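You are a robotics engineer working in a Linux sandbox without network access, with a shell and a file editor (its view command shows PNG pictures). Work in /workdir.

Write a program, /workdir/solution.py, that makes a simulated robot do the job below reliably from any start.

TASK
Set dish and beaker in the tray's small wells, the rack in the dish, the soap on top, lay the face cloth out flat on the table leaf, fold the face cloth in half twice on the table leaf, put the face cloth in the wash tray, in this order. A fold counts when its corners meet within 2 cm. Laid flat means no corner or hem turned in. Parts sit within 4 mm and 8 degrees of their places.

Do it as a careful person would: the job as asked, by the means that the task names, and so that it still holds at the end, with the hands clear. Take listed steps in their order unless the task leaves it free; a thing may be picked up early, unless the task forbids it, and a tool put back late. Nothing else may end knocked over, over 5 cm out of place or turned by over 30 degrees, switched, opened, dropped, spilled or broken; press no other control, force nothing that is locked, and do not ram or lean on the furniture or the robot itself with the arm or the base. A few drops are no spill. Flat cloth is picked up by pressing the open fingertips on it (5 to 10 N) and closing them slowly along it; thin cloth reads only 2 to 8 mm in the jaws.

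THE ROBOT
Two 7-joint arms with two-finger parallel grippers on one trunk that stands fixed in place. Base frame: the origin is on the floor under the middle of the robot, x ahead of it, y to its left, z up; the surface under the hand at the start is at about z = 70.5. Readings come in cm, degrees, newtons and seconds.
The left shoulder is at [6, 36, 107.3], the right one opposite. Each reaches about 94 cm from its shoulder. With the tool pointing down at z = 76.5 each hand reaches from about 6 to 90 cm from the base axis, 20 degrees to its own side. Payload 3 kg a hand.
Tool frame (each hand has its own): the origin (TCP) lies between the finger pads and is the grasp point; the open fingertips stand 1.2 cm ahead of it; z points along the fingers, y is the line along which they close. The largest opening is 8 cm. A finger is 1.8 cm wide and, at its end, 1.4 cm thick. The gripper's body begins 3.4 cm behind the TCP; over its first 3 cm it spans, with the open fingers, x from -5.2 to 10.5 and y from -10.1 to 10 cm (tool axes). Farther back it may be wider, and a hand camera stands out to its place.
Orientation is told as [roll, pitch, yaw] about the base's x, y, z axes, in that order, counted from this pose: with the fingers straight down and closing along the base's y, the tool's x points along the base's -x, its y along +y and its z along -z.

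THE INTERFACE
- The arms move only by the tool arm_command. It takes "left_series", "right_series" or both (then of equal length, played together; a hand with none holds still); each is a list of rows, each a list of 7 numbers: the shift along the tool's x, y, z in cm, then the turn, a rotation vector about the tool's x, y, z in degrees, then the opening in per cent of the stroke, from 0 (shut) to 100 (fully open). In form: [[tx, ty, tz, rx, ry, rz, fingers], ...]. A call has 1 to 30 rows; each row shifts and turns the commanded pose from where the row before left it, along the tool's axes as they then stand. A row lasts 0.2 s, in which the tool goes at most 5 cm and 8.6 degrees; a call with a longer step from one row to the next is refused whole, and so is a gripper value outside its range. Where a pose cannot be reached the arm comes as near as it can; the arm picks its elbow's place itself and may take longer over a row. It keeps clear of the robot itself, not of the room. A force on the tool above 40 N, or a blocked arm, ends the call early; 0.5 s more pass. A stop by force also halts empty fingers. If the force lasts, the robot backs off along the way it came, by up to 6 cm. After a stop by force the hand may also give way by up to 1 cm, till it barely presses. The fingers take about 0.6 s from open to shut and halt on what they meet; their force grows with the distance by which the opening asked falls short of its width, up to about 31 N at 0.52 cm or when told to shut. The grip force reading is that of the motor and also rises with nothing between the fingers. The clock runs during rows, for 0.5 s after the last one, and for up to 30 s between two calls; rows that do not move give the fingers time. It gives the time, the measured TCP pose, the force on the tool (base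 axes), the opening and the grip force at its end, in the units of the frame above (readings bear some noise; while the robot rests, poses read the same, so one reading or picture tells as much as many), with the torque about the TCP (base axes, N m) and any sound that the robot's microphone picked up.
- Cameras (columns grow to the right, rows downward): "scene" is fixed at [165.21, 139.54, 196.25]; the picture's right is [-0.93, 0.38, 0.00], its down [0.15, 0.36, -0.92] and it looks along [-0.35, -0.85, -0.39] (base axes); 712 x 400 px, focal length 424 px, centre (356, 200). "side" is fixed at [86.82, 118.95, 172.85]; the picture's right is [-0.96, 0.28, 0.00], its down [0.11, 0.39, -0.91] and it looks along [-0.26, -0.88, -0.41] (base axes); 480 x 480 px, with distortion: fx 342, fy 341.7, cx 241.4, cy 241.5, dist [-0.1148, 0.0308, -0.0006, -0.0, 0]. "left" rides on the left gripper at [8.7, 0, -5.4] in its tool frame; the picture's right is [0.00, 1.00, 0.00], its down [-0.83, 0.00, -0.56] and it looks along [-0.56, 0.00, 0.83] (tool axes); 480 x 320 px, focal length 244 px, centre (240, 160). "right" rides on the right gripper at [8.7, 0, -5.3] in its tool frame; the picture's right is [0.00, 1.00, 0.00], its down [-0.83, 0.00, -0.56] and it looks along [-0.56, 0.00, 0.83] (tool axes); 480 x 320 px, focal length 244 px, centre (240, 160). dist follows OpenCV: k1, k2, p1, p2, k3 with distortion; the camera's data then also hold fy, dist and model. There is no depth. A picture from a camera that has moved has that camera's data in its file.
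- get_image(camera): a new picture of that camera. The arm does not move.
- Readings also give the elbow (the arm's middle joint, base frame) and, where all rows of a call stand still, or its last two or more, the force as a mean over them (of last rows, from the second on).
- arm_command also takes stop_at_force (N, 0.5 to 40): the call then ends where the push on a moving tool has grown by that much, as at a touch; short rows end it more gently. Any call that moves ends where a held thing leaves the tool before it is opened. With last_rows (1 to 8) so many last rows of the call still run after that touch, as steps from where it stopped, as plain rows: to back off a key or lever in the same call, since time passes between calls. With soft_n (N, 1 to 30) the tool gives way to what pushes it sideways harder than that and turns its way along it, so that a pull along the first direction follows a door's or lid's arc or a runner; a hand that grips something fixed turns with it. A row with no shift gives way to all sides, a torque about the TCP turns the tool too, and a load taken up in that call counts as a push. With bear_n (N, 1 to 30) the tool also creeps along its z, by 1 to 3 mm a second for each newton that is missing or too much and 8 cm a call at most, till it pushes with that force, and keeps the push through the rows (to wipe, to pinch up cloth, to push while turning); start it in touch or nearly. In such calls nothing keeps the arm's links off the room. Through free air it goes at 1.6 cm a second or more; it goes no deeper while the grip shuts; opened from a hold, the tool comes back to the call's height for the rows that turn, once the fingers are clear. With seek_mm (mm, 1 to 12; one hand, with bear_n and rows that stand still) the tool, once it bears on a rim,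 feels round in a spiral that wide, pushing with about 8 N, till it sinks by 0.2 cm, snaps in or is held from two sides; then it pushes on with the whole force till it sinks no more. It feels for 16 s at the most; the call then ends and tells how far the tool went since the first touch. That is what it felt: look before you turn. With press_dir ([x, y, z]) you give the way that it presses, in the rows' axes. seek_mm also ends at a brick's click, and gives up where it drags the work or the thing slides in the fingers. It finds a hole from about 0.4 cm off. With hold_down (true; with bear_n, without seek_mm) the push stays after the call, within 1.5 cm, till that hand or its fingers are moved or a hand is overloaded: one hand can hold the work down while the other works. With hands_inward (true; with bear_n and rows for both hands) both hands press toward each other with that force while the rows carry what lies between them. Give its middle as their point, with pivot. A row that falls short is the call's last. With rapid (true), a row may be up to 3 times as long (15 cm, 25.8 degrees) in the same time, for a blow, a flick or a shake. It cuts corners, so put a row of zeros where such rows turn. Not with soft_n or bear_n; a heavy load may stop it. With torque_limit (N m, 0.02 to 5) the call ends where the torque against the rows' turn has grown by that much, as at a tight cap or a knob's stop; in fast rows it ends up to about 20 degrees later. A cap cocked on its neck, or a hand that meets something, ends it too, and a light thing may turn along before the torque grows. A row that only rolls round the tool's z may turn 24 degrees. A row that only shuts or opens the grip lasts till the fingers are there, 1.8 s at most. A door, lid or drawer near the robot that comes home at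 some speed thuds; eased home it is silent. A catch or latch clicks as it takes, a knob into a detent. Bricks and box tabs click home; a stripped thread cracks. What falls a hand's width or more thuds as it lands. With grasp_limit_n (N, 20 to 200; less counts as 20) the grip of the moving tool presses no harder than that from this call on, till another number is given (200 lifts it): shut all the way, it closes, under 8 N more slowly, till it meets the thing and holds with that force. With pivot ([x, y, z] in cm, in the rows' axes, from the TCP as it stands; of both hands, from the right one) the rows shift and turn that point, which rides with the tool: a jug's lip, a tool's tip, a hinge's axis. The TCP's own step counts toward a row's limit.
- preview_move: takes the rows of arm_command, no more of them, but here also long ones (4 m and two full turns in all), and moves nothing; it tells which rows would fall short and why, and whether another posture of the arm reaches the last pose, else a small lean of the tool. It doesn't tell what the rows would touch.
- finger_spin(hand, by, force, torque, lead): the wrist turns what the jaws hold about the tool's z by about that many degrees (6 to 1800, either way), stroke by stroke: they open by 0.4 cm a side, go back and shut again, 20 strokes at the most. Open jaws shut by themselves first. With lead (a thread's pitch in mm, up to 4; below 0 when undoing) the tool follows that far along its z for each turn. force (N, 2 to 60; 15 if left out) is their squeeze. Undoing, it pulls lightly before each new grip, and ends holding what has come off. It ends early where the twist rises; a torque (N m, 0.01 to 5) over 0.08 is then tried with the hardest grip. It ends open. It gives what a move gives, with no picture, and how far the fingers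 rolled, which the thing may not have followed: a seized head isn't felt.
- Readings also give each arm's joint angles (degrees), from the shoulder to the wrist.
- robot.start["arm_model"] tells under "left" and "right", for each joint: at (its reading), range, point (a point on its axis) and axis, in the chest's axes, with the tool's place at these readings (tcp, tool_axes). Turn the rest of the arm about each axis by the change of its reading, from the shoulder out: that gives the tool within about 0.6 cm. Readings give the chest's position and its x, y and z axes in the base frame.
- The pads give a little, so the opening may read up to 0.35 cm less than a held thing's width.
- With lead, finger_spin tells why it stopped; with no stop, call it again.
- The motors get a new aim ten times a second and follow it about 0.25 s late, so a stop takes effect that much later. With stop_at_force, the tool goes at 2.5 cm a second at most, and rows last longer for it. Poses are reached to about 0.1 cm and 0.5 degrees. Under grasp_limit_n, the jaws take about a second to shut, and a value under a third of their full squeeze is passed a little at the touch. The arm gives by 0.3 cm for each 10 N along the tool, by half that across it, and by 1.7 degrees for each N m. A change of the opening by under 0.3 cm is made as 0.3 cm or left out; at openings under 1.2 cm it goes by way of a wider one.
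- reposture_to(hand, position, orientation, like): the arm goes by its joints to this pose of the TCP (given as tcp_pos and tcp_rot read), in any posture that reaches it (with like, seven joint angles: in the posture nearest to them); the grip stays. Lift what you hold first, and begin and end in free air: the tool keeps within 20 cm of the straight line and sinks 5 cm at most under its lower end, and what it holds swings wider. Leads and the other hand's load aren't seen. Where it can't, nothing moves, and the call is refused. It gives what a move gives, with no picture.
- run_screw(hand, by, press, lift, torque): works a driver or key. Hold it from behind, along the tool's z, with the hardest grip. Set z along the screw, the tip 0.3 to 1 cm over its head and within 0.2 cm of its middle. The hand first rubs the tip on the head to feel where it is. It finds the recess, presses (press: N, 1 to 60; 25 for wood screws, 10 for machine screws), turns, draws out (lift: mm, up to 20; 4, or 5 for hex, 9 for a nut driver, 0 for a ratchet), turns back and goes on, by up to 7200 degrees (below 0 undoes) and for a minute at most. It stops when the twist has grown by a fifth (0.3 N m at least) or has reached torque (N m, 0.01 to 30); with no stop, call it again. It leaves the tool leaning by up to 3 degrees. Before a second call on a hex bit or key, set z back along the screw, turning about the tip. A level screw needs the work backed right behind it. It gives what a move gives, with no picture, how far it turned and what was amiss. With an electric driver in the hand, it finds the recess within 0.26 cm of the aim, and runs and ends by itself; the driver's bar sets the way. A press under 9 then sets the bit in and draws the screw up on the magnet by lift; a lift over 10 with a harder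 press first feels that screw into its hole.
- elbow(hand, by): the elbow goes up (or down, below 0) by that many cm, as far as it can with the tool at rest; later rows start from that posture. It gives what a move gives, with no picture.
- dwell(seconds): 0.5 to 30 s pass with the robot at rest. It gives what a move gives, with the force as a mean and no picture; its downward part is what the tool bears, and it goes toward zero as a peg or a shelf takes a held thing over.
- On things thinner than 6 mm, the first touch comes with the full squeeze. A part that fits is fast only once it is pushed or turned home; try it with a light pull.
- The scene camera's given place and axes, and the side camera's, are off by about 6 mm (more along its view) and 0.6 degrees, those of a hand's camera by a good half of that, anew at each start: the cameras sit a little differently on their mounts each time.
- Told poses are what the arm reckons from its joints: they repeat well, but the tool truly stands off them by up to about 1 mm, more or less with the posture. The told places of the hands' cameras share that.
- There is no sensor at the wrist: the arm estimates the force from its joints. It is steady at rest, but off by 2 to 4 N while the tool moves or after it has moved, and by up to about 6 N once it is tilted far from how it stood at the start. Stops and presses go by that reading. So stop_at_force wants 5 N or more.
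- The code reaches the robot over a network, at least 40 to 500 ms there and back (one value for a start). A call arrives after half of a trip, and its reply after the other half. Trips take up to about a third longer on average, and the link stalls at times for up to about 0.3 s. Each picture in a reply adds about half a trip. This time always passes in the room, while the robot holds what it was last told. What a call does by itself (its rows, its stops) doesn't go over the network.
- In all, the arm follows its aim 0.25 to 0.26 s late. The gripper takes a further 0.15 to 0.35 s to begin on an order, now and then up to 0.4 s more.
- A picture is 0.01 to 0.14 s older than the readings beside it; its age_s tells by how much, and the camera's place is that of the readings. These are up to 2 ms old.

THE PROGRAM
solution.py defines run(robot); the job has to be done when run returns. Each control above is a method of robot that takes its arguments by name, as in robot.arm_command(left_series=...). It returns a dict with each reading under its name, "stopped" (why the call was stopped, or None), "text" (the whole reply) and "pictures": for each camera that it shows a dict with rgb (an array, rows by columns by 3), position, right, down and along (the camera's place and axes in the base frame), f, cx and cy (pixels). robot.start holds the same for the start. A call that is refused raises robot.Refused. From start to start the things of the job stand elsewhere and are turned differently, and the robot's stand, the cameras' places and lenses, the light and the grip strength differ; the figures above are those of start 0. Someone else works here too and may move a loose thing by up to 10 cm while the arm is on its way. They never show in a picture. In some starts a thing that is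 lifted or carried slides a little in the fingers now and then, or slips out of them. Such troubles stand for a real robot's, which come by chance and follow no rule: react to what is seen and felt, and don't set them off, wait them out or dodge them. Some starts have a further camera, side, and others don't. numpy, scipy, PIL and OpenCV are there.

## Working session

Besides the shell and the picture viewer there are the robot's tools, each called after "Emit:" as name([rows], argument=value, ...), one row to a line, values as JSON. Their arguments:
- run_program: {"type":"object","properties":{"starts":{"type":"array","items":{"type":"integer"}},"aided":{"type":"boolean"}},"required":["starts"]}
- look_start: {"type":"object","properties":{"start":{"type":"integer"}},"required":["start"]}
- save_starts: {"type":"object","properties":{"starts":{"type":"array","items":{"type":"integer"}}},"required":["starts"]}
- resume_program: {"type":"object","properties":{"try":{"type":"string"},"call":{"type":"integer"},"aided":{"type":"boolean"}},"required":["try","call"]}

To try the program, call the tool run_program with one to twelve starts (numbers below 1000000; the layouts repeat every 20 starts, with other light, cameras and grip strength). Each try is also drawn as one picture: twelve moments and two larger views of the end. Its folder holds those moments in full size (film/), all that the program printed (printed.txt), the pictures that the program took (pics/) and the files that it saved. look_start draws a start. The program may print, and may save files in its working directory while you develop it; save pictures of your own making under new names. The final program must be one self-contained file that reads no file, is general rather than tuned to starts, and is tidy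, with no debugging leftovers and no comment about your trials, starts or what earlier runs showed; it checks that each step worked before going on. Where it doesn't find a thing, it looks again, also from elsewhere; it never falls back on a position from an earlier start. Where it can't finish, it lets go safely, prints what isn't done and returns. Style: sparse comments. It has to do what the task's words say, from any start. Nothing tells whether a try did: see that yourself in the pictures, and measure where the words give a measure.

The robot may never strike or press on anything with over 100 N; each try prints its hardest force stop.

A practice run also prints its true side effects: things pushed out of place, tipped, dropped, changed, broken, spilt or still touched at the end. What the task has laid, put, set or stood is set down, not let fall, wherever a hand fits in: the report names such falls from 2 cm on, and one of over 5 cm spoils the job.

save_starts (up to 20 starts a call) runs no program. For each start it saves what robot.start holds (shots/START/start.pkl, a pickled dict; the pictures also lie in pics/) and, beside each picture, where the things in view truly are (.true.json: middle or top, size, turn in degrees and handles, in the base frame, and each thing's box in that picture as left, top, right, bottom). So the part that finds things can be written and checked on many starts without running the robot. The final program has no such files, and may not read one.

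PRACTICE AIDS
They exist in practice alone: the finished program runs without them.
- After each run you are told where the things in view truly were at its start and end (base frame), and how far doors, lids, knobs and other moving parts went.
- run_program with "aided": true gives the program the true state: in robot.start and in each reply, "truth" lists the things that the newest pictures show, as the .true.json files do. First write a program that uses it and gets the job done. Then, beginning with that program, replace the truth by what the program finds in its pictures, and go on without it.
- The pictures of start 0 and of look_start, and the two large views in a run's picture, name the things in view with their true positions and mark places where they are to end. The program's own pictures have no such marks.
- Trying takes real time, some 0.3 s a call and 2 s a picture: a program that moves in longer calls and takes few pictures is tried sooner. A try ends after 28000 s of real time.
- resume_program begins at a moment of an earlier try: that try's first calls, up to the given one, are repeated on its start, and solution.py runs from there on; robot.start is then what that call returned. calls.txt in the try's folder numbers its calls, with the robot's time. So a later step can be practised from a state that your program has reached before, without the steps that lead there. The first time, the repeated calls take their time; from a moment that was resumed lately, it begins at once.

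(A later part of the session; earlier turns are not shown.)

```bash
cd /workdir && sed -n 44,108p src/30_parts.py; cat src/90_run.py; cat src/10_vision.py
```

```text
class Parts:
    """Finds the tray and the small parts, and puts each part in its seat."""

    def __init__(self, arms):
        self.arms = arms
        self.poses = {}
        self.seated = []
        self.cloth = np.zeros((0, 2))
        self.leaf_x = None

    @property
    def tray(self):
        return self.poses[TRAY]

    def seat_pose(self, shape, height=None):
        seat = SEATS[shape]
        return Pose(self.tray.point([*seat.spot, seat.floor if height is None else height]),
                    self.tray.yaw - 90)

    # ---- finding

    def find_tray(self):
        """Find the tray, and calibrate the left camera on it."""
        arms = self.arms
        for spot in ((57, 18), (52, 32), (62, 0), (50, -15)):
            views = [arms.inspect("left", at(spot, TABLE), 49)]
            tray = detect(views, TRAY, np.subtract(spot, 22), np.add(spot, 26), within=3)
            if tray is None:
                continue
            views += [arms.inspect("left", tray.foot + (ahead, 0, 0), distance, yaw, pitch)
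                      for ahead, distance, yaw, pitch in ((4, 30, 0, 20), (0, 30, -90, 20), (2, 34, -170, 5))]
            tray = fit([(view, TRAY) for view in views], {TRAY: Pose(tray.foot, wrap(tray.yaw, 180))},
                       mounts=[arms.cameras["left"].mount], reaches=(10, 5, 3, 2))[TRAY]
            if support(views, TRAY, tray)[0] > 0.6:
                self.poses[TRAY] = tray
                return
        raise Failed("the tray was not found")

    def sees_tray(self, view):
        """Whether the tray is about where it was; if so, its pose is brought up to date."""
        tray = fit([(view, TRAY)], {TRAY: self.tray}, spread=(0.5, 0.5, 1, 1, 1, 0.1), reaches=(14, 7, 3))[TRAY]
        seen = support([view], TRAY, tray, 2.5)[0] > 0.65
        if seen:
            self.poses[TRAY] = tray
        return seen

    def follow_tray(self):
        if not self.sees_tray(self.arms.inspect("left", self.tray.foot, 34)):
            self.find_tray()

    def survey(self):
        """Find the parts, and calibrate the right camera on them."""
        arms = self.arms
        self.find_tray()
        self.leaf_x = self.tray.foot[0] + 1
        middle = self.tray.foot + (6, -28, 0)
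        views = [arms.inspect("left", middle, 32, -90, 13), arms.inspect("left", middle, 40)]
        for shape in SEATS:
            pose = detect(views, shape, middle - (20, 32, 0), middle + (16, 20, 0))
            if pose is not None:
                self.poses[shape] = pose
        grid = Grid(middle - (35, 35, 0), middle + (15, 30, 0), 1.0)
        green, seen = grid.merge(views, TABLE + 2, lambda v: v.colour("green"))
# ---------------------------------------------------------------- the job

CLOTH_STEPS = ("lay the face cloth flat", "fold it once", "fold it again", "put it in the tray")


def run(robot):
    arms = Arms(robot)
    parts = Parts(arms)
    cloth = Cloth(arms, parts)
    try:
        parts.survey()
        for shape in SEATS:
            parts.seat(shape)
        cloth.put_away()
        for shape in (BEAKER, SOAP):
            parts.confirm(shape)
    except Failed as failure:
        undone = [f"seat the {shape.name}" for shape in SEATS if shape not in parts.seated]
        undone += CLOTH_STEPS[cloth.reached + 1:]
        print(f"Stopped: {failure}. Not done: {', '.join(undone) or 'the last look at the tray'}.")
    finally:
        with suppress(Failed):
            arms.withdraw()
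# ---------------------------------------------------------------- pictures

class Camera:
    """What is learnt about a hand camera: its mount's error and its colour cast."""

    def __init__(self):
        self.mount = np.zeros(6)
        self.cast = None

    def balanced(self, rgb):
        """The picture scaled so that the grey table reads (1, 1, 1)."""
        image = rgb.astype(np.float32)
        coarse = cv2.blur(image, (5, 5))[::3, ::3].reshape(-1, 3) + 1
        chroma = np.log(coarse[:, [0, 2]] / coarse[:, [1]])
        grey = bright = coarse[:, 1] > np.percentile(coarse[:, 1], 30)
        cast = np.zeros(2) if self.cast is None else self.cast
        for radius in (0.25, 0.15, 0.08, 0.05) if self.cast is None else (0.06,):
            near = bright & (np.linalg.norm(chroma - cast, axis=1) < radius)
            if near.sum() > 300:
                cast, grey = np.median(chroma[near], axis=0), near
        self.cast = cast if self.cast is None else 0.8 * self.cast + 0.2 * cast
        white = np.median(coarse[grey, 1]) * np.exp([self.cast[0], 0, self.cast[1]])
        return image / white.astype(np.float32)


def sample(image, uv):
    """Bilinear samples of an image at an array of (column, row) points."""
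    grid = uv.reshape(uv.shape[0], -1, 2).astype(np.float32)
    values = cv2.remap(image, grid, None, cv2.INTER_LINEAR)
    return values.reshape(uv.shape[:-1] + image.shape[2:])


class View:
    """A hand camera's picture; it follows later corrections of that camera's mount."""

    def __init__(self, picture, camera, gap):
        self.mount = camera.mount
        self.told_place = np.array(picture["position"], float)
        told = np.array([picture["right"], picture["down"], picture["along"]], float).T
        self.told_axes = Rotation.from_matrix(told).as_matrix()
        self.focal = picture["f"]
        self.centre = np.array([picture["cx"], picture["cy"]]) - 0.5
        self.image = camera.balanced(picture["rgb"])
        self.smooth = cv2.GaussianBlur(self.image, (0, 0), 0.9) + 0.02
        red, green, blue = np.log(self.smooth).transpose(2, 0, 1)
        self.hue = np.degrees(np.arctan2(blue - green, red - green))
        self.saturation = np.hypot(blue - green, red - green)
        rows, columns = np.indices(self.hue.shape)
        fingers = (rows > self.centre[1] + 56) & (abs(columns - self.centre[0]) > 12.5 * gap - 18)
        self.clear = (~fingers).astype(np.float32)
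        self.clear[:2] = self.clear[-2:] = self.clear[:, :2] = self.clear[:, -2:] = 0
        self.maps = {}

    def frame(self):
        spin = Rotation.from_rotvec(np.radians(self.mount[3:])).as_matrix()
        return self.told_place + self.told_axes @ self.mount[:3], self.told_axes @ spin

    @property
    def place(self):
        return self.frame()[0]

    def project(self, points):
        place, axes = self.frame()
        local = (np.asarray(points, float) - place) @ axes
        return self.centre + self.focal * local[..., :2] / np.maximum(local[..., 2:], 0.5)

    def colour(self, name):
        """How much each pixel has the named colour, from 0 to 1."""
        if name not in self.maps:
            if name == "grey":
                match = 2.5 - self.saturation / 0.08
            elif name == "cool":
                match = 1.2 - 4 * np.log(self.smooth[..., 0] / self.smooth[..., 2])
            else:
                hue, tolerance, least = COLOURS[name]
                match = np.clip(2.0 - 1.5 * abs(wrap(self.hue - hue)) / tolerance, 0, 1)
                match *= np.clip(2.0 * self.saturation / least - 1.5, 0, 1)
            if name == "yellow":
                match *= np.clip((self.smooth[..., 0] - 0.4) * 6, 0, 1)
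            self.maps[name] = np.clip(match, 0, 1).astype(np.float32)
        return self.maps[name]

    def without(self, shape, pose):
        """This view, with what the thing hides left out."""
        plan = outline(shape)[0] * 1.12
        body = np.vstack([np.c_[plan, np.full(len(plan), z)] for z in (0, shape.height)])
        hull = cv2.convexHull(self.project(pose.point(body)).astype(np.int32))
        view = copy(self)
        view.clear = cv2.fillConvexPoly(self.clear.copy(), hull, 0)
        return view


class Grid:
    """A top view of a patch of the table: rows run along x, columns along y."""

    def __init__(self, low, high, step):
        self.low, self.step = np.array(low[:2], float), step
        shape = np.ceil((np.array(high[:2]) - self.low) / step).astype(int) + 1
        self.xy = self.low + step * np.indices(shape).transpose(1, 2, 0)

    def cell(self, xy):
        return (np.asarray(xy)[..., :2] - self.low) / self.step

    def pixels(self, view, z):
        return view.project(np.dstack([self.xy, np.full(self.xy.shape[:2], z)]))

    def merge(self, views, z, channel):
        """Mean of a channel over the views at height z, and how many views see each cell."""
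        total = count = 0.0
        for view in views:
            uv = self.pixels(view, z)
            seen = sample(view.clear, uv)
            total, count = total + seen * sample(channel(view), uv), count + seen
        return total / np.maximum(count, 1e-3), count


# ---------------------------------------------------------------- rigid things

def outline(shape):
    """Points round the shape's plan, set in by its bevel, and their outward normals."""
    radius = shape.corner - shape.bevel
    half = np.array([shape.length, shape.width]) / 2 - shape.corner
    if half.max() < 0.01:
        normals = direction(np.arange(0, 360, 6.0)).T
        return radius * normals, normals
    points, normals = [], []
    for k, sign in product((0, 1), (1, -1)):
        normal = sign * np.eye(2)[k]
        reach = half[1 - k] - 0.15
        spots = np.linspace(-reach, reach, int(np.clip(7 * reach, 12, 36)))
        if shape.name == "rack" and k == 0:
            # Only the runners reach the rack's ends.
            spots = np.outer((1, -1), np.linspace(1.7, reach, 5)).ravel()
        for s in spots:
            points.append(normal * (half[k] + radius) + s * np.eye(2)[1 - k])
            normals.append(normal)
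    return np.array(points), np.array(normals)


def visible_edge(view, shape, pose):
    """The outline as this view sees it, in the thing's own axes, with image normals."""
    plan, normals = outline(shape)
    eye = (view.place - pose.foot) @ pose.axes
    facing = ((eye[:2] - plan) * normals).sum(axis=1)
    # Seen at a grazing angle, the tray's wall mirrors the table.
    keep = (facing < 0) | (facing > 0.35 * eye[2]) | (shape is not TRAY)
    plan, normals, wall_shows = plan[keep], normals[keep], facing[keep] > shape.bevel
    z = np.where(wall_shows & (not shape.glossy), shape.bevel, shape.height - shape.bevel)
    local = np.c_[plan, z]
    uv = view.project(pose.point(local))
    along = view.project(pose.point(local + 0.05 * np.c_[across(normals.T).T, 0 * z])) - uv
    outward = across(along.T).T / np.maximum(np.linalg.norm(along, axis=1, keepdims=True), 1e-9)
    rim = view.project(pose.point(local + 0.05 * np.c_[normals, 0 * z])) - uv
    outward *= np.sign((outward * rim).sum(axis=1, keepdims=True))
    bulge = view.focal * shape.bevel / np.linalg.norm(eye - local, axis=1)
    return local, outward, bulge[:, None] * outward


def edge_strength(view, shape, line, profile):
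    """Along lines that run outward: the contrast, and where the colours suit the thing's edge."""
    def change(values, gap):
        return values[:, 6 + gap:values.shape[1] - 6 + gap] - values[:, 6 - gap:-6 - gap]

    if shape.colour == "hole":
        light = np.log(profile.sum(axis=2) + 0.3)
        return change(light, 1), (sample(view.colour("tan"), line)[:, 12:] > 0.4) & (change(light, 5) > 0.15)
    own = sample(view.colour(shape.colour), line)
    slope = np.linalg.norm(change(profile, 1), axis=2)
    inside, outside = np.maximum(own[:, :-12], own[:, 2:-10]) > 0.4, own[:, 12:] < 0.4
    if shape.colour in ("blue", "tan"):
        warmth = (profile[..., 0] - profile[..., 2]) * (1 if shape.colour == "tan" else -1)
        slope += 2 * np.clip(-change(warmth, 1), -0.02, None)
        outside = (outside & (change(warmth, 4) < -0.015)) | (change(warmth, 4) < -0.075)
    return slope, inside & outside


def match_edge(view, shape, pose, reach):
    """Find the thing's edge within `reach` pixels of where the pose puts it."""
    local, outward, bulge = visible_edge(view, shape, pose)
    uv = view.project(pose.point(local)) + bulge
    steps = np.arange(-reach - 3, reach + 3.1, 0.5)
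    line = uv[:, None] + steps[:, None] * outward[:, None]
    aside = across(outward.T).T[:, None]
    profile = sum(sample(view.image, line + k * aside) for k in (-1, 0, 1)) / 3
    profile = ndimage.gaussian_filter1d(profile, 1.2, axis=1)
    slope, plausible = edge_strength(view, shape, line, profile)
    score, clear = slope * plausible, sample(view.clear, line)
    rows, best = np.arange(len(uv)), score[:, 1:-1].argmax(axis=1) + 1
    before, peak, after = (slope[rows, best + k] for k in (-1, 0, 1))
    shift = np.clip((after - before) / np.maximum(2 * (2 * peak - before - after), 1e-6), -1, 1)
    offset = steps[6:-6][best] + 0.5 * shift
    seen = clear[:, len(steps) // 2] > 0.99
    found = seen & (score[rows, best] > 0.05) & (clear[rows, best + 6] > 0.99)
    target = uv + offset[:, None] * outward - bulge
    return local[found], outward[found], target[found], offset[found], int(seen.sum())


def fit(pairs, poses, free=(0, 1, 5), mounts=(), reaches=(7, 4, 2.5), spread=None):
    """Fit poses (by shape) and camera mounts to the edges seen in (view, shape) pairs."""
    shapes, free = list(poses), list(free)
    spread = np.array([3, 3, 3, 20, 20, 20] if spread is None else spread, float)

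    def apply(x):
        for k, mount in enumerate(mounts):
            mount[:] = x[len(shapes) * len(free) + 6 * k:][:6]
        moved = {}
        for k, shape in enumerate(shapes):
            delta = np.zeros(6)
            delta[free] = x[k * len(free):][:len(free)]
            moved[shape] = poses[shape].nudged(delta)
        return moved

    def residuals(x, matches, softness):
        now = apply(x)
        misses = np.concatenate([((view.project(now[shape].point(local)) - target) * outward).sum(axis=1)
                                 for view, shape, (local, outward, target, _, _) in matches])
        return np.r_[np.sign(misses) * softness * np.sqrt(np.log1p((misses / softness) ** 2)), x / scale]

    scale = np.concatenate([spread[free]] * len(shapes) + [np.full(6, 0.3)] * len(mounts))
    x = np.concatenate([np.zeros(len(shapes) * len(free))] + [m.copy() for m in mounts])
    for reach in reaches:
        now = apply(x)
        matches = [(view, shape, match_edge(view, shape, now[shape], reach)) for view, shape in pairs]
        for softness in (reach / 2, reach / 6):
            x = least_squares(residuals, x, args=(matches, softness), x_scale=scale, max_nfev=10).x
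    return apply(x)


def support(views, shape, pose, within=1.3):
    """The share of the outline in view that lies on a matching edge, and the share in view."""
    matches = [match_edge(view, shape, pose, 3) for view in views]
    seen = sum(m[4] for m in matches)
    hits = sum(int((abs(m[3]) < within).sum()) for m in matches)
    return hits / max(seen, 1), max(m[4] for m in matches) / len(outline(shape)[0])


def footprint(shape, yaw, xy, margin=0.0):
    """Which of the offsets xy lie within the shape's plan, grown by a margin."""
    local = np.stack([xy @ direction(yaw), xy @ direction(yaw + 90)], axis=-1)
    half = np.array([shape.length, shape.width]) / 2 - shape.corner
    return np.linalg.norm(np.maximum(abs(local) - half, 0), axis=-1) < shape.corner + margin


def candidates(views, shape, low, high, base, count=3):
    """Likely poses on a level at height `base`, from a top view of the thing's colour."""
    step = 0.8 if shape is TRAY else 0.3
    size = int((np.hypot(shape.length, shape.width) / 2 + 1.5) / step)
    grid = Grid(np.array(low[:2]) - size * step, np.array(high[:2]) + size * step, step)
    top = base + shape.height
    colour, seen = grid.merge(views, top, lambda v: v.colour(shape.colour))
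    if shape.colour == "blue":
        dark, _ = grid.merge(views, top, lambda v: v.colour("blue") * (v.saturation > 0.85))
        colour = (colour + dark) / 2 if shape is BEAKER else colour - 0.3 * dark
    colour = (colour * (seen > 0.5)).astype(np.float32)
    offsets = step * (np.indices((2 * size + 1,) * 2).transpose(1, 2, 0) - size)
    yaws = [0] if shape is BEAKER else range(0, 180, 10)
    scores = []
    for yaw in yaws:
        body = footprint(shape, yaw, offsets)
        ring = footprint(shape, yaw, offsets, 1.4) & ~body
        kernel = body / body.sum() - 0.7 * ring / ring.sum()
        scores.append(cv2.filter2D(colour, -1, kernel.astype(np.float32)))
    scores = np.array(scores)
    scores[:, :size] = scores[:, -size:] = scores[:, :, :size] = scores[:, :, -size:] = -1
    found = []
    while len(found) < count and scores.max() > 0.2:
        k, i, j = np.unravel_index(scores.argmax(), scores.shape)
        found.append((scores[k, i, j], Pose(at(grid.xy[i, j], base), float(yaws[k]))))
        scores[:, np.linalg.norm(grid.xy - grid.xy[i, j], axis=2) < 0.45 * shape.width] = -1
    return found


def detect(views, shape, low, high, levels=(TABLE,), within=1.3, taken=()):
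    """The thing's pose within a box of the table, away from spots already taken, or None.

    With several levels to try, its height and tilt are fitted too.
    """
    best, best_score = None, 0.0
    pairs, free = [(view, shape) for view in views], range(6) if len(levels) > 1 else (0, 1, 5)
    for base in levels:
        for likeness, guess in candidates(views, shape, low, high, base):
            if any(dist(guess.foot, spot) < 3 for spot in taken):
                continue
            pose = fit(pairs, {shape: guess}, free, reaches=(9, 5, 3), spread=(3, 3, 1, 6, 6, 20))[shape]
            share, shown = support(views, shape, pose, within)
            if share >= 0.5 and shown > 0.5 and share + likeness / 2 > best_score:
                best, best_score = pose, share + likeness / 2
    return best
```

```bash
cd /workdir && sed -n 1,300p src/40_cloth.py
```

```text
# ---------------------------------------------------------------- the face cloth: seeing it

CLOTH_SIDE = 29.7
LAYER = 0.4

# A point of the cloth's outline: `along` is its place on the way round, `flaw` grows
# the less it looks like one of the cloth's own corners lying flat.
Corner = namedtuple("Corner", "tip outward angle along flaw")


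def line_through(points):
    middle = points.mean(axis=0)
    way = np.linalg.svd(points - middle)[2][0]
    return middle, way * np.sign(way @ (points[-1] - points[0]) or 1)


def meeting(first, second):
    """Where two lines, each a point and a direction, cross."""
    normal = across(second[1])
    return first[0] + first[1] * ((second[0] - first[0]) @ normal) / (first[1] @ normal or 1e-9)


class Patch:
    """The cloth's outline at height z, as far as the views agree on it."""

    SPACING = 0.25

    def __init__(self, views, low, high, z):
        self.grid = grid = Grid(low, high, 0.15)
        green, seen = grid.merge(views, z, lambda v: v.colour("green"))
        green = cv2.GaussianBlur((green * (seen > 0.5)).astype(np.float32), (0, 0), 1)
        solid = (green > np.where(seen > 1.5, 0.62, 0.5)).astype(np.uint8)
        contours = cv2.findContours(solid, cv2.RETR_EXTERNAL, cv2.CHAIN_APPROX_NONE)[0]
        contour = max(contours, key=cv2.contourArea, default=np.zeros((1, 1, 2), np.int32))
        self.mask = cv2.fillPoly(np.zeros_like(solid), [contour], 1) > 0
        self.area = self.mask.sum() * grid.step ** 2
        self.middle = grid.xy[self.mask].mean(axis=0)
        self.whole = bool((seen[ndimage.binary_dilation(self.mask, iterations=4)] > 0.5).all())
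        first, last = (grid.merge([view], z, lambda v: v.colour("green"))[0] for view in (views[0], views[-1]))
        self.parallax = abs(first - last) * (seen > 1.9)
        light = np.log(grid.merge(views, z, lambda v: v.smooth[..., 1])[0] + 0.02).astype(np.float32)
        self.shading = cv2.GaussianBlur(light, (0, 0), 1.5)
        self.inner = ndimage.binary_erosion(self.mask, iterations=5)
        self.rucked = self.shadow_area(views, z)

        points = ndimage.gaussian_filter1d(grid.low + grid.step * contour[:, 0, ::-1], 1.5, axis=0, mode="wrap")
        if (across(points.T).T * np.roll(points, -1, axis=0)).sum() < 0:
            points = points[::-1]
        closed = np.vstack([points, points[:1]])
        way = np.r_[0, np.cumsum(np.linalg.norm(np.diff(closed, axis=0), axis=1))]
        self.length = way[-1]
        self.along = np.arange(0, self.length + 1e-6, self.SPACING)
        self.points = np.c_[np.interp(self.along, way, closed[:, 0]), np.interp(self.along, way, closed[:, 1])]
        back, ahead = self.points - self.point(self.along - 1.25), self.point(self.along + 1.25) - self.points
        self.bend = np.degrees(np.arctan2((across(back.T).T * ahead).sum(axis=1), (back * ahead).sum(axis=1)))

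    def shadow_area(self, views, z):
        """The area, well inside the outline, where the light changes as it does at a ruck or a hem."""
        steep = False
        for view in views:
            light, seen = self.grid.merge([view], z, lambda v: v.smooth[..., 1])
            slope = ndimage.gaussian_gradient_magnitude(np.log(light + 0.02), 1.5) / self.grid.step
            steep |= (slope > 0.33) & (ndimage.minimum_filter(seen, 11) > 0.99)
        return (steep & ndimage.binary_erosion(self.mask, iterations=13)).sum() * self.grid.step ** 2

    def point(self, along):
        return self.points[np.round(np.asarray(along) / self.SPACING).astype(int) % len(self.points)]

    def features(self, along):
        """The outline near a place, read as two straight sides that meet."""
        spot = self.point(along)
        sides = [self.point(along + sign * np.linspace(0.8, 3.8, 13)) for sign in (-1, 1)]
        lines = [line_through(side) for side in sides]
        angle = (heading(lines[0][1]) - heading(lines[1][1])) % 360
        tip = meeting(*lines) if 35 < angle < 135 else spot
        wavy = max(abs((side - middle) @ across(way)).max() for side, (middle, way) in zip(sides, lines))
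        radius = np.linalg.norm(self.grid.xy - spot, axis=2)
        raised = self.parallax[radius < 3.5].sum() * self.grid.step ** 2 / 7
        shades = self.shading[self.inner & (radius < 4.5)]
        return (tip if dist(tip, spot) < 0.9 else spot, -direction(heading(lines[1][1]) + angle / 2), angle,
                dist(tip, spot), wavy, raised, shades.std() if len(shades) > 20 else 0.3)

    def corner_at(self, along):
        tip, outward, angle, blunt, wavy, raised, uneven = self.features(along)
        flaw = (min(max(abs(angle - 88) - 8, 0) / 15, 2.5) + 2 * min(max(blunt - 0.6, 0), 0.7)
                + 4 * max(wavy - 0.12, 0) + 2 * max(raised - 0.2, 0) + 6 * max(uneven - 0.06, 0))
        return Corner(tip, outward, angle, along, flaw)

    def corners(self):
        bend = ndimage.gaussian_filter1d(self.bend, 1, mode="wrap")
        peaks = (bend == ndimage.maximum_filter1d(bend, 15, mode="wrap")) & (bend > 35)
        return [self.corner_at(along) for along in self.along[peaks]]

    def holds(self):
        """The corners, and points along the rest of the outline, that could be pinched."""
        corners = self.corners()
        others = [self.corner_at(along) for along in np.arange(0, self.length, 2.0)
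                  if all(abs(wrap(along - corner.along, self.length)) > 3.5 for corner in corners)]
        return corners, [point for point in others if point.angle < 200]

    def kinks(self, first, second):
        """The length of the shorter way round between two corners, and its sharpest bend."""
        span = wrap(second.along - first.along, self.length)
        inside = abs(wrap(self.along - first.along - span / 2, self.length)) < abs(span) / 2 - 2.5
        return abs(span), abs(self.bend[inside]).max(initial=0)

    def quad(self):
        """The corners of the four-sided figure that fits the outline, and the worst misfit.

        They run near left, near right, far right, far left.
        """
        box = cv2.boxPoints(cv2.minAreaRect(self.points.astype(np.float32))).astype(float)
        box = np.array(sorted(box, key=lambda p: (heading(p - box.mean(axis=0)) - 90) % 360))
        for _ in range(2):
            lines = []
            for start, end in zip(box, np.roll(box, -1, axis=0)):
                way, length = unit(end - start), dist(start, end)
                place, depth = (self.points - start) @ way, (self.points - start) @ across(way)
                near = (abs(place - length / 2) < length / 2 - 1.2) & (depth < 3)
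                lines.append(line_through(self.points[near]) if near.sum() > 5 else (start, way))
            box = np.array([meeting(lines[k - 1], lines[k]) for k in range(4)])
        rim = np.linspace(box, np.roll(box, -1, axis=0), 40).reshape(-1, 1, 2)
        gaps = np.linalg.norm(rim - self.points, axis=2)
        return box, max(gaps.min(axis=1).max(), gaps.min(axis=0).max())


def side_lengths(quad):
    """Of the near, right, far and left sides."""
    return np.linalg.norm(np.roll(quad, -1, axis=0) - quad, axis=1)


# ---------------------------------------------------------------- the face cloth: handling it

# How far in from the edge a pinch is made, how wide it starts, and through how many layers.
Pinch = namedtuple("Pinch", "inset opening layers")
CORNER_PINCH = Pinch(2.2, 3.8, 1)
TOP_PINCH = Pinch(2.2, 3.3, 1)
HEM_PINCH = Pinch(1.7, 3.8, 1)
END_PINCH = Pinch(2.6, 4.2, 2)
SPINE_PINCH = Pinch(3.9, 6.5, 4)
TOUCH = TABLE + TIP + 0.3
# The stages of the work, and the width and depth of the outline at each.
FLAT, HALVED, QUARTERED, STOWED = range(4)
OUTLINES = {FLAT: (29.4, 29.4), HALVED: (30.0, 15.0), QUARTERED: (15.3, 15.1), STOWED: (14.3, 15.2)}
# The gripper's body and its camera reach about 3 cm beyond these points of the tool frame.
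BODY_CORE = np.array([(0, y, 0) for y in (-7.2, -3.6, 0, 3.6, 7.2)] + [(7.5, 0, 0)])
TAUT_WIDTH = 25.5
# The hands' way as they lay the cloth: along the sweep from the leaf's middle, and height.
# The level stretch drags the lower hem a little, so that it trails instead of tucking under.
HANGING = (-20.0, 32.0)
SWEEP = ((-18.5, 26.0), (-10.5, 25.2), (-2.3, 19.5), (6.3, 10.3), (10.7, 5.0), (13.4, 2.3))


def widened(pinch, extra):
    return Pinch(pinch.inset + extra / 2, pinch.opening + extra, pinch.layers)


def facing(outward):
    """Tool axes that close across this direction, with the camera on its side."""
    return tool_axes(heading(outward) + 180)


def corner_grip(hand, corner, pinch=CORNER_PINCH):
    """The tool pose that pinches up a ridge along a corner's diagonal."""
    axes = facing(corner.outward)
    return leant(hand, at(corner.tip - pinch.inset * corner.outward, TOUCH), axes, axes[:, 1])


def elbow_room(poses):
    """The room to spare, seen from above, between one hand and the other hand or its arm."""
    arm = min(np.linalg.norm(np.linspace(shoulder(hand), poses[hand][0], 30)[:, :2]
                             - poses[OTHER[hand]][0][:2], axis=1).min() for hand in HANDS)
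    left, right = ((position + BODY_CORE @ axes.T)[:, :2] for position, axes in poses.values())
    return min(arm - 15.5, np.linalg.norm(left[:, None] - right, axis=2).min() - 9)


def swing(starts, ends):
    """Paths for both hands from one pair of poses to another, bent apart where they would meet."""
    paths = {hand: [] for hand in HANDS}
    for share in np.linspace(0, 1, 9):
        poses = {hand: blend(hand, starts[hand], ends[hand], share) for hand in HANDS}
        apart = unit(poses["left"][0] - poses["right"][0]) * max(-elbow_room(poses), 0) / 2
        for hand, (position, axes) in poses.items():
            paths[hand].append((position + SIDE[hand] * apart, axes))
    return paths


def sweep_way(left, right, middle):
    """1 if cloth held at these two points is laid away from the robot with its face up, else -1."""
    return 1 if across(left - right) @ (middle - right) > 0 else -1


def arch(start, end, height):
    """Points of a half wave from one point over to another."""
    angles = np.linspace(0, np.pi, 11)[1:]
    shares = (1 - np.cos(angles)) / 4 + angles / (2 * np.pi)
    return start + np.outer(shares, end - start) + np.outer(height * np.sin(angles), UP)


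class Cloth:
    """Spreads, folds and stows the face cloth."""

    def __init__(self, arms, parts):
        self.arms, self.parts = arms, parts
        self.middle = None
        self.reached = -1
        self.released = []
        self.sweeps = []

    @property
    def home(self):
        """The middle of the place on the leaf where the cloth is spread."""
        return np.array([self.parts.leaf_x, self.parts.tray.foot[1] - 35])

    @property
    def well(self):
        return self.parts.tray.point([*LARGE_WELL, 0])[:2]

    # ---- looking

    def views_of(self, spot, distance):
        """Pictures of a spot from both sides."""
        arms, target = self.arms, at(spot + (0.5, 0), TABLE)
        arms.opening.update(left=STROKE, right=STROKE)
        poses = {hand: vantage(hand, target, distance, 0, NADIR_PITCH, -SIDE[hand] * 26) for hand in HANDS}
        arms.reach(poses)
        return [arms.look(hand) for hand in HANDS]

    def overview(self, layers=1):
        """Find the whole cloth, first where it was last seen."""
        for spot in (self.middle, self.home, self.home - (0, 30), self.home + (0, 20)):
            for _ in range(2):
                patch = Patch(self.views_of(spot, 42), spot - 40, spot + 40, TABLE + 0.3 + (layers - 1) * LAYER / 2)
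                if patch.area < 60:
                    break
                if patch.whole and dist(patch.middle, spot) < 12:
                    self.middle = patch.middle
                    return patch
                spot = patch.middle
        raise Failed("the face cloth was not found")

    def close_up(self, hand, spot, layers=1):
        return Patch([self.arms.look(hand)], spot - 12, spot + 12, TABLE + 0.3 + (layers - 1) * LAYER / 2)

    def stage(self, patch):
        """How far the work on the cloth has come; None if it lies in no neat shape."""
        quad, misfit = patch.quad()
        if abs(quad - self.well).max() < 10:
            neat = misfit < 2 and patch.rucked < 8 and abs(side_lengths(quad) - OUTLINES[STOWED] * 2).max() < 2.2
            return STOWED if neat else None
        if misfit > 1.3 or patch.rucked > 2.5:
            return None
        on_leaf = abs(quad[:, 0] - self.home[0]).max() < 18.5 and quad[:, 1].max() < self.home[1] + 17
        for stage in (FLAT, HALVED, QUARTERED) if on_leaf else (QUARTERED,):
            sides = OUTLINES[stage]
            if abs(side_lengths(quad) - sides * 2).max() < 1.6 and abs(patch.area - np.prod(sides)) < 6 + 0.033 * np.prod(sides):
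                return stage
        return None

    # ---- gripping

    def hover(self, grips, pinch):
        self.arms.opening.update({hand: pinch.opening for hand in grips})
        goals = {hand: parked(hand) for hand in HANDS}
        goals.update({hand: (position + 8 * UP, axes) for hand, (position, axes) in grips.items()})
        return self.arms.reach(goals)

    def pinch(self, grips, pinch, inward):
        """Press the open fingertips on the cloth and close them along it; whether all hands hold it.

        The hands give way inward as they close, so that the rest of the cloth stays where it is.
        """
        arms, rise = self.arms, (pinch.layers - 1) * LAYER + 0.6
        arms.move({hand: [(position + (rise + 2.5) * UP, axes)] for hand, (position, axes) in grips.items()}, speed=2)
        arms.move({hand: [(position + rise * UP, axes)] for hand, (position, axes) in grips.items()},
                  speed=0.5, ease=0, stop_at_force=12)
        for _ in range(4):
            arms.grip({hand: pinch.opening for hand in grips}, rows=5, bear_n=7)
            on_cloth = all(arms.pose(hand)[0][2] > TABLE + TIP + 0.09 for hand in grips)
            if not on_cloth or all(arms.force(hand)[2] > 3.5 for hand in grips):
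                break
        if on_cloth:
            stroke = (pinch.opening - 0.5 * pinch.layers) / 2
            drift = {hand: at(inward[hand], 0) * abs(axes[:2, 1] @ inward[hand]) * stroke
                     for hand, (_, axes) in grips.items()}
            arms.grip({hand: 1.0 + 0.4 * pinch.layers for hand in grips}, rows=6, drift=drift, bear_n=7)
            for _ in range(3):
                if arms.grip({hand: 0 for hand in grips}, rows=3, bear_n=7):
                    break
            if all(arms.gap(hand) > 0.38 * pinch.layers - 0.12 for hand in grips):
                return True
        self.let_go(grips, pinch)
        return False

    def take_corners(self, corners, inward, pinch, grip=corner_grip):
        """Pinch a corner with each of the hands named, after a close look at it."""
        if not self.hover({hand: grip(hand, corner, pinch) for hand, corner in corners.items()}, pinch):
            return False
        grips = {}
        for hand, corner in corners.items():
```

```bash
cd /workdir && sed -n 300,571p src/40_cloth.py; cat src/devwrap.py src/clog.py src/w1.py
```

```text
        for hand, corner in corners.items():
            patch = self.close_up(hand, corner.tip)
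            if patch.area < 10:
                return False
            nearest = patch.corner_at(patch.along[np.linalg.norm(patch.points - corner.tip, axis=1).argmin()])
            seen = min(patch.corners() + [nearest], key=lambda c: dist(c.tip, corner.tip) + 1.5 * (c is nearest))
            if dist(seen.tip, corner.tip) > 2 or seen.outward @ corner.outward < 0.7:
                return False
            grips[hand] = grip(hand, seen, pinch)
        return self.pinch(grips, pinch, inward)

    def seize(self, corners, inward, pinch):
        """Take corners; after a miss, once more with a wider pinch."""
        return any(self.take_corners(corners, inward, widened(pinch, extra)) for extra in (0, 0.7))

    def let_go(self, hands, pinch):
        self.released = [self.arms.pose(hand)[0] for hand in hands]
        if any(self.arms.opening[hand] < pinch.opening - 0.8 for hand in hands):
            self.arms.grip({hand: pinch.opening - 0.8 for hand in hands}, rows=1)
        self.arms.shift({hand: 7 * UP for hand in hands}, speed=2)

    def carry(self, paths, pinch, speed=2.2, settle=0):
        """Move the pinched cloth. If that ends early, set down what is still held."""
        arms = self.arms
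        if arms.move(paths, speed=speed, settle=settle) and all(arms.gap(hand) > 0.15 for hand in paths):
            return True
        goals = {}
        for hand in paths:
            position, axes = arms.pose(hand)
            if arms.gap(hand) > 0.15:
                spot = self.on_leaf(position[:2]) if position[2] > TABLE + 10 else position
                goals[hand] = [(at(spot, min(position[2], TOUCH + 3)), axes)]
        if goals:
            arms.move(goals, speed=2.2)
        self.let_go(paths, pinch)
        return False

    def on_leaf(self, spot):
        return np.clip(spot, self.home - (9, 25), self.home + (9, 12))

    # ---- spreading

    def grip_cost(self, hand, corner):
        """Endless where the pinch would be off the leaf or too near the seated parts."""
        position, axes = corner_grip(hand, corner)
        tall = [self.parts.seat_pose(shape).foot for shape in (BEAKER, SOAP)]
        room = min(dist(point, spot) for point in position + BODY_CORE @ axes.T for spot in tall)
        brink = abs(position[0] - self.home[0]) - 15.5
        if brink > 1.8 or room < 8.5:
            return np.inf
        return corner.flaw + 3 * max(strain(hand, position, axes), 0) + max(brink, 0)

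    def repeat_cost(self, *corners):
        """Taking hold just where the hands last let go would only repeat that move."""
        return 3.0 * all(any(dist(corner.tip, spot) < 5 for spot in self.released) for corner in corners)

    def best_hold(self, patch, bias):
        """The hand and the point of the outline for a one-handed move."""
        corners, others = patch.holds()
        options = [(self.grip_cost(hand, point) + self.repeat_cost(point) + bias(hand, point) + toll, hand, point)
                   for points, toll in ((corners, 0), (others, 8)) for hand, point in product(HANDS, points)]
        cost, hand, point = min(options, key=lambda option: option[0])
        if np.isinf(cost):
            raise Failed("the face cloth lies where it cannot be pinched safely")
        return hand, point

    def best_pair(self, patch):
        """The two points of the outline, by hand, that most likely are the ends of one hem."""
        points = sum(patch.holds(), [])
        holds = [[(point, corner_grip(hand, point), self.grip_cost(hand, point)) for point in points] for hand in HANDS]
        options = []
        for (left, left_grip, left_cost), (right, right_grip, right_cost) in product(*holds):
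            room = elbow_room({"left": left_grip, "right": right_grip})
            if room > 1.5:
                span, kink = patch.kinks(left, right)
                cost = min(max(abs(span - CLOTH_SIDE) - 1.5, 0) / 3, 3) + min(max(kink - 20, 0) / 25, 1.5)
                cost += left_cost + right_cost + max(5.5 - room, 0) / 3 + self.repeat_cost(left, right)
                cost += 0.6 * (sweep_way(left.tip, right.tip, patch.middle) < 0)
                options.append((cost, {"left": left, "right": right}))
        return min(options, key=lambda option: option[0], default=(np.inf, None))

    def pull(self, patch):
        """Draw the likeliest corner out from the heap."""
        hand, corner = self.best_hold(patch, lambda hand, point: dist(shoulder(hand), point.tip) / 200)
        if not self.seize({hand: corner}, {hand: -corner.outward}, CORNER_PINCH):
            return
        position, axes = self.arms.pose(hand)
        spots = self.home + np.array(list(product(range(-11, 12), range(-22, 14))))
        goal = min(spots, key=lambda spot: dist(spot, position) + 3 * max(strain(hand, at(spot, TOUCH), axes), 0)
                   + 3 * max(dist(position, patch.middle) + 8 - dist(spot, patch.middle), 0))
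        path = [position + 3 * UP, at(goal, TOUCH + 3.5), at(goal, TOUCH + 1)]
        if self.carry({hand: [(point, axes) for point in path]}, CORNER_PINCH):
            self.let_go([hand], CORNER_PINCH)
        self.middle = patch.middle + (goal - position[:2]) / 2

    def shake_out(self, patch):
        """Let the cloth hang from the top layer of a corner, then trail it down along the leaf.

        Folding leaves the loose corners at the near right, so that side comes first.
        """
        hand, corner = self.best_hold(patch, lambda hand, point: 2 * (hand == "left") + 0.12 * point.tip.sum())
        if not self.seize({hand: corner}, {hand: -corner.outward}, TOP_PINCH):
            return
        (position, axes), trailing = self.arms.pose(hand), facing((0, SIDE[hand]))
        lane = [self.home + (-2, -8 + SIDE[hand] * y) for y in range(-18, 21)]
        lane = [spot for spot in lane if strain(hand, at(spot, TABLE + 35), trailing) < 0] or lane[-1:]
        path = [(at(position, TABLE + 22), axes)]
        path += [leant(hand, at(lane[0] + share * (lane[-1] - lane[0]), TABLE + height), trailing)
                 for share, height in ((0, 36), (0.2, 30), (0.6, 17), (1, 2.5))]
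        if self.carry({hand: path}, CORNER_PINCH):
            self.let_go([hand], CORNER_PINCH)
        self.middle = (lane[0] + lane[-1]) / 2

    def lay(self, patch, corners):
        """Lift the cloth by two points, draw it taut between them and sweep it down on the leaf."""
        arms = self.arms
        inward = {hand: unit(corners[OTHER[hand]].tip - corners[hand].tip) for hand in HANDS}
        # A cloth that has been laid down double is taken by its top layer alone.
        if not self.seize(corners, inward, TOP_PINCH if self.sweeps and patch.area < 600 else CORNER_PINCH):
            return
        left, right = (arms.pose(hand)[0][:2] for hand in HANDS)
        sweep = sweep_way(left, right, patch.middle)
        self.sweeps.append(sweep)

        def poses(hand, stations):
            early = max(width - 27, 0) / 4
            return [leant(hand, at(self.home + (sweep * (way - early * (way + 20) / 17), 13 - width * (hand == "right")),
                                   TABLE + height), facing((sweep, SIDE[hand]))) for way, height in stations]

        def tension():
            return (arms.force("right")[1] - arms.force("left")[1]) / 2

        width = np.clip(dist(left, right), 19.5, TAUT_WIDTH - 1.5)
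        lifted = {hand: (at(arms.pose(hand)[0], TABLE + 20), arms.pose(hand)[1]) for hand in HANDS}
        hanging = {hand: poses(hand, [HANGING])[0] for hand in HANDS}
        if not self.carry(swing(lifted, hanging), CORNER_PINCH, speed=3, settle=3):
            return
        slack = min(tension(), 1.5)
        while tension() - slack < 2.2 and width < 37:
            width += 1.0 if width < 27 else 2.0
            if not self.carry({hand: poses(hand, [HANGING]) for hand in HANDS}, CORNER_PINCH, speed=1, settle=2):
                return
        if self.carry({hand: poses(hand, SWEEP) for hand in HANDS}, CORNER_PINCH):
            self.let_go(HANDS, CORNER_PINCH)
        self.middle = self.home

    def spread(self):
        """Lay the cloth flat, with the hem that it was held by at the far side.

        That hem lies a little short, so it belongs on the inside of the folds.
        """
        pulls = idle = widest = 0
        for _ in range(30):
            patch = self.overview()
            if self.stage(patch) == FLAT and self.sweeps[-1:] != [-1]:
                return patch
            idle, widest = 0 if patch.area > widest + 25 else idle + 1, max(widest, patch.area)
            cost, corners = self.best_pair(patch)
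            packed = patch.area < 300 and patch.quad()[1] < 1.6
            if packed or idle > 6 or (pulls > 1 and np.isinf(cost)):
                self.shake_out(patch)
                pulls = idle = widest = 0
            elif cost < (np.inf if pulls > 1 or (pulls and idle) or patch.area > 600 else 1.5 + 1.5 * pulls):
                self.lay(patch, corners)
                pulls = 0
            else:
                self.pull(patch)
                pulls += 1
        raise Failed("the face cloth could not be laid flat")

    # ---- folding

    def fold_once(self, patch, extra):
        """Bring the far corners over to the near ones."""
        quad = patch.quad()[0]
        way = (quad[0] + quad[1] - quad[2] - quad[3]) / 2
        ahead, left = -unit(way), unit(quad[0] + quad[3] - quad[1] - quad[2])
        far = {hand: Corner(tip, unit(ahead + SIDE[hand] * left), 90, 0, 0) for hand, tip in zip(HANDS, quad[:1:-1])}

        def hem_grip(hand, corner, pinch):
            return at(corner.tip - pinch.inset * ahead - 1.6 * SIDE[hand] * left, TOUCH), facing(SIDE[hand] * left)

        if not self.take_corners(far, {hand: -ahead for hand in HANDS}, widened(HEM_PINCH, extra), hem_grip):
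            return
        # The top layer is set a little to the right: on the inside of the second fold, it gains that back.
        way += (7.5 + 2 * extra) * ahead - 0.45 * left
        paths = {}
        for hand in HANDS:
            position, axes = self.arms.pose(hand)
            paths[hand] = [(point, axes) for point in arch(position, at(position[:2] + way, TOUCH + 2.6), 10.5)]
        if self.carry(paths, HEM_PINCH):
            self.let_go(HANDS, HEM_PINCH)
        self.middle = quad.mean(axis=0) - 6 * ahead

    def take_side(self, hand, quad, pinch):
        """Pinch the middle of the left side, after a close look at it."""
        spot, outward = (quad[0] + quad[3]) / 2, across(unit(quad[3] + quad[2] - quad[0] - quad[1]))
        axes = facing(across(outward))
        if not self.hover({hand: (at(spot - pinch.inset * outward, TOUCH + 2), axes)}, pinch):
            return False
        offsets = self.close_up(hand, spot, pinch.layers).points - spot
        beyond = (offsets @ outward)[(abs(offsets @ across(outward)) < 2.5) & (abs(offsets @ outward) < 3)]
        if len(beyond) < 8 or abs(np.median(beyond)) > 1.5:
            return False
        position = at(spot + (np.median(beyond) - pinch.inset) * outward, TOUCH)
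        return self.pinch({hand: (position, axes)}, pinch, {hand: -outward})

    def fold_again(self, patch, extra):
        """Bring the left end over to the right one."""
        quad = patch.quad()[0]
        if not self.take_side("right", quad, widened(END_PINCH, extra)):
            return
        position, axes = self.arms.pose("right")
        way = (quad[1] + quad[2] - quad[0] - quad[3]) / 2
        left = -unit(way)
        end = at(position[:2] + way + (8.65 + 1.5 * extra) * left, TOUCH + 4.4)
        # The hand rolls over with the flap, which would else stay curled back behind the fingers.
        path = [(point, turn(at(across(left), 0), -45 * min((k + 1) / 8, 1)) @ axes)
                for k, point in enumerate(arch(position, end, 9))]
        if self.carry({"right": path}, END_PINCH):
            self.let_go(["right"], END_PINCH)
        self.middle = quad.mean(axis=0) - 6 * left

    def brush(self, patch):
        """Where the top flap has stayed curled back, stroke it over; returns the new outline."""
        for opening in (STROKE, 0.6):
            quad = patch.quad()[0]
            if self.stage(patch) is not None or abs(side_lengths(quad) - OUTLINES[QUARTERED] * 2).max() > 3:
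                break
            end, left = (quad[1] + quad[2]) / 2, unit(quad[0] + quad[3] - quad[1] - quad[2])
            axes = facing(-left)
            path = [(at(end + back * left, TABLE + TIP + height), axes)
                    for back, height in ((11, 4.5), (10, 2.5), (7, 2.5), (4, 4.5), (1, 7))]
            self.arms.opening["right"] = opening
            if self.arms.go("right", path[0]):
                self.arms.move({"right": path[1:]}, speed=2.5)
            patch = self.overview(4)
        return patch

    def stow(self, patch, extra):
        """Take the folded cloth by its spine and slide it over the rim into the large well."""
        self.parts.follow_tray()
        if not self.take_side("left", patch.quad()[0], widened(SPINE_PINCH, extra)):
            return
        position, axes = self.arms.pose("left")
        path = [(at(position[:2] + (0, y), TABLE + height), axes) for y, height in ((2.5, 5.5), (7, 7))]
        path += [(at(self.well + (0, y), TABLE + height), tool_axes(self.parts.tray.yaw))
                 for y, height in ((-14, 7), (-2, 7), (2.5, 6), (3.7, 3.8))]
        if self.carry({"left": path}, SPINE_PINCH, speed=2):
            self.let_go(["left"], SPINE_PINCH)
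        self.middle = self.arms.pose("left")[0][:2] - (0, 3.7)

    def put_away(self):
        """Spread, fold and stow the cloth; where a step goes wrong, begin again."""
        self.middle = self.home + (-6, 4)
        for _ in range(4):
            patch, self.reached, misses = self.spread(), FLAT, 0
            while misses < 4:
                (self.fold_once, self.fold_again, self.stow)[self.reached](patch, 0.3 * misses)
                patch = self.overview(2 if self.reached == FLAT else 4)
                if self.reached == HALVED:
                    patch = self.brush(patch)
                stage = self.stage(patch)
                if stage not in (self.reached, self.reached + 1):
                    break
                self.reached, misses = stage, misses + 1 if stage == self.reached else 0
                if stage == STOWED:
                    return
            self.reached = -1
        raise Failed("the face cloth could not be folded and stowed")


import pickle, time, sys
_T0=time.time()
_look=Arms.look
def _tag():
    f=sys._getframe(2); n=[]
    while f and len(n)<2:
        if f.f_code.co_name not in('<lambda>','<listcomp>'): n.append(f.f_code.co_name)
        f=f.f_back
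    return '-'.join(n[::-1])
def look(self,hand):
    r=dict(self.robot.get_image(camera=hand)); self.n=getattr(self,'n',-1)+1
    r['last']={k:v for k,v in self.state.items() if k not in('pictures','truth')}; r['mount']=self.cameras[hand].mount.copy(); r['cast']=self.cameras[hand].cast
    r['truth']=[t for t in r.get('truth',[]) if t['name'] not in('cotton wipe','small drawer')]
    self.truth=r['truth']
    pickle.dump(r,open('L%03d_%s_%s.pkl'%(self.n,hand[0],_tag()),'wb'))
    log('look',self.n,hand,_tag(),[(t['own_corners'],t['lies_open'],t['top_z']) for t in r['truth'] if t['name']=='face cloth'] if CLOTHLOG[0] else '')
    return View(r['pictures'][hand],self.cameras[hand],self.gap(hand))
Arms.look=look
CLOTHLOG=[False]
_LOG=open('log.txt','a')
def log(*a):
    print(*[np.round(x,2).tolist() if isinstance(x,(np.ndarray,float)) else x for x in a],file=_LOG,flush=True)
_send=Arms.send
def send(self,rows,**o):
    ok=_send(self,rows,**o); s=self.state
    log('  t%.0f'%s['clock'],_tag(),len(next(iter(rows.values()))),o or '',*[(h[0],s[h+'_tcp_pos'],s[h+'_tcp_rot'],s[h+'_force'],s[h+'_finger_gap']) for h in rows],(s['stopped'] or '')[:90],*[l for l in s['text'].split('\n') if any(k in l for k in('sound','short','heard','reach'))])
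    return ok
Arms.send=send
def true_thing(arms,name,key='centre'):
    for t in arms.truth:
        if t['name']==name and key in t: return t
CLOTHLOG[0]=False
def tcs(arms):
    t=true_thing(arms,'face cloth','own_corners')
    return (t['own_corners'],t['lies_open']) if t else None
def _wrap(name,fmt):
    f=getattr(Cloth,name)
    def g(self,*a,**k):
        r=f(self,*a,**k); log('##',name,*fmt(self,a,r)); return r
    setattr(Cloth,name,g)
def cstr(c): return '(%.1f,%.1f a%d f%.1f)'%(*c.tip,c.angle,c.flaw)
def _ov(s,a,r):
    q,m=r.quad(); return ['n%d'%s.arms.n,'area %d'%r.area,q.round(1).tolist(),side_lengths(q).round(1).tolist(),'misfit %.1f ruck %.1f'%(m,r.rucked),'stage',s.stage(r),'TRUE',tcs(s.arms)]
_wrap('overview',_ov)
_wrap('best_pair',lambda s,a,r:['%.1f'%r[0],r[1] and {h:cstr(c) for h,c in r[1].items()},[cstr(c) for c in a[0].corners()]])
_wrap('take_corners',lambda s,a,r:[r,{h:(cstr(c),s.arms.gap(h)) for h,c in a[0].items()}])
_wrap('take_side',lambda s,a,r:[r,s.arms.gap(a[0]),s.arms.pose(a[0])[0]])
_wrap('carry',lambda s,a,r:[r,[s.arms.pose(h)[0].round(1).tolist() for h in a[0]]])
for n in('shake_out','pull','lay','fold_once','fold_again','stow','brush'): _wrap(n,lambda s,a,r:[True,'t%d'%s.arms.state['clock']])
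def cloth_stage(cl):
    try: cl.put_away(); print('done',cl.arms.state['clock'],int(time.time()-_T0))
    except Failed as e: print('FAILED',e,cl.arms.state['clock'],int(time.time()-_T0))
_carry=Cloth.carry
def carry(self,paths,*a,**k):
    h=next(iter(paths)); fold=sys._getframe(1).f_code.co_name.startswith('fold')
    if fold: self.arms.look(h); log('## held',tcs(self.arms))
    r=_carry(self,paths,*a,**k)
    if fold: self.arms.look(h); log('## over',tcs(self.arms))
    return r
Cloth.carry=carry
_misfit=Parts.misfit
def misfit(self,shape,below):
    r=_misfit(self,shape,below); log('misfit',shape.name,below,*(r or [None])); return r
Parts.misfit=misfit
_sits=Parts.sits
def sits(self,shape):
    r=_sits(self,shape); log('sits',shape.name,r,self.poses[shape].foot-self.seat_pose(shape).foot,self.poses[shape].yaw); return r
Parts.sits=sits
_find=Parts.find
def find(self,shape):
    _find(self,shape); p=self.poses[shape]; print('find',shape.name,p.foot.round(1),round(p.yaw),round(p.tilt))
Parts.find=find
_sv=Parts.survey
def survey(self):
    _sv(self); log('survey',*[(s.name,p.foot.round(2).tolist(),round(p.yaw,1)) for s,p in self.poses.items()])
Parts.survey=survey
_ft=Parts.find_tray
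def find_tray(self):
    again=TRAY in self.poses; _ft(self)
    if again: print('find_tray',_tag(),self.tray.foot.round(2))
Parts.find_tray=find_tray
_pa=Cloth.put_away
def put_away(self):
    log('## parts done',self.arms.state['clock']); _pa(self); print('done',self.arms.state['clock'],int(time.time()-_T0))
Cloth.put_away=put_away
_ovv=Cloth.overview
def overview(self,*a):
    if time.time()-_T0>CAP*60: raise Failed('dev time cap')
    return _ovv(self,*a)
Cloth.overview=overview
CAP=40
```

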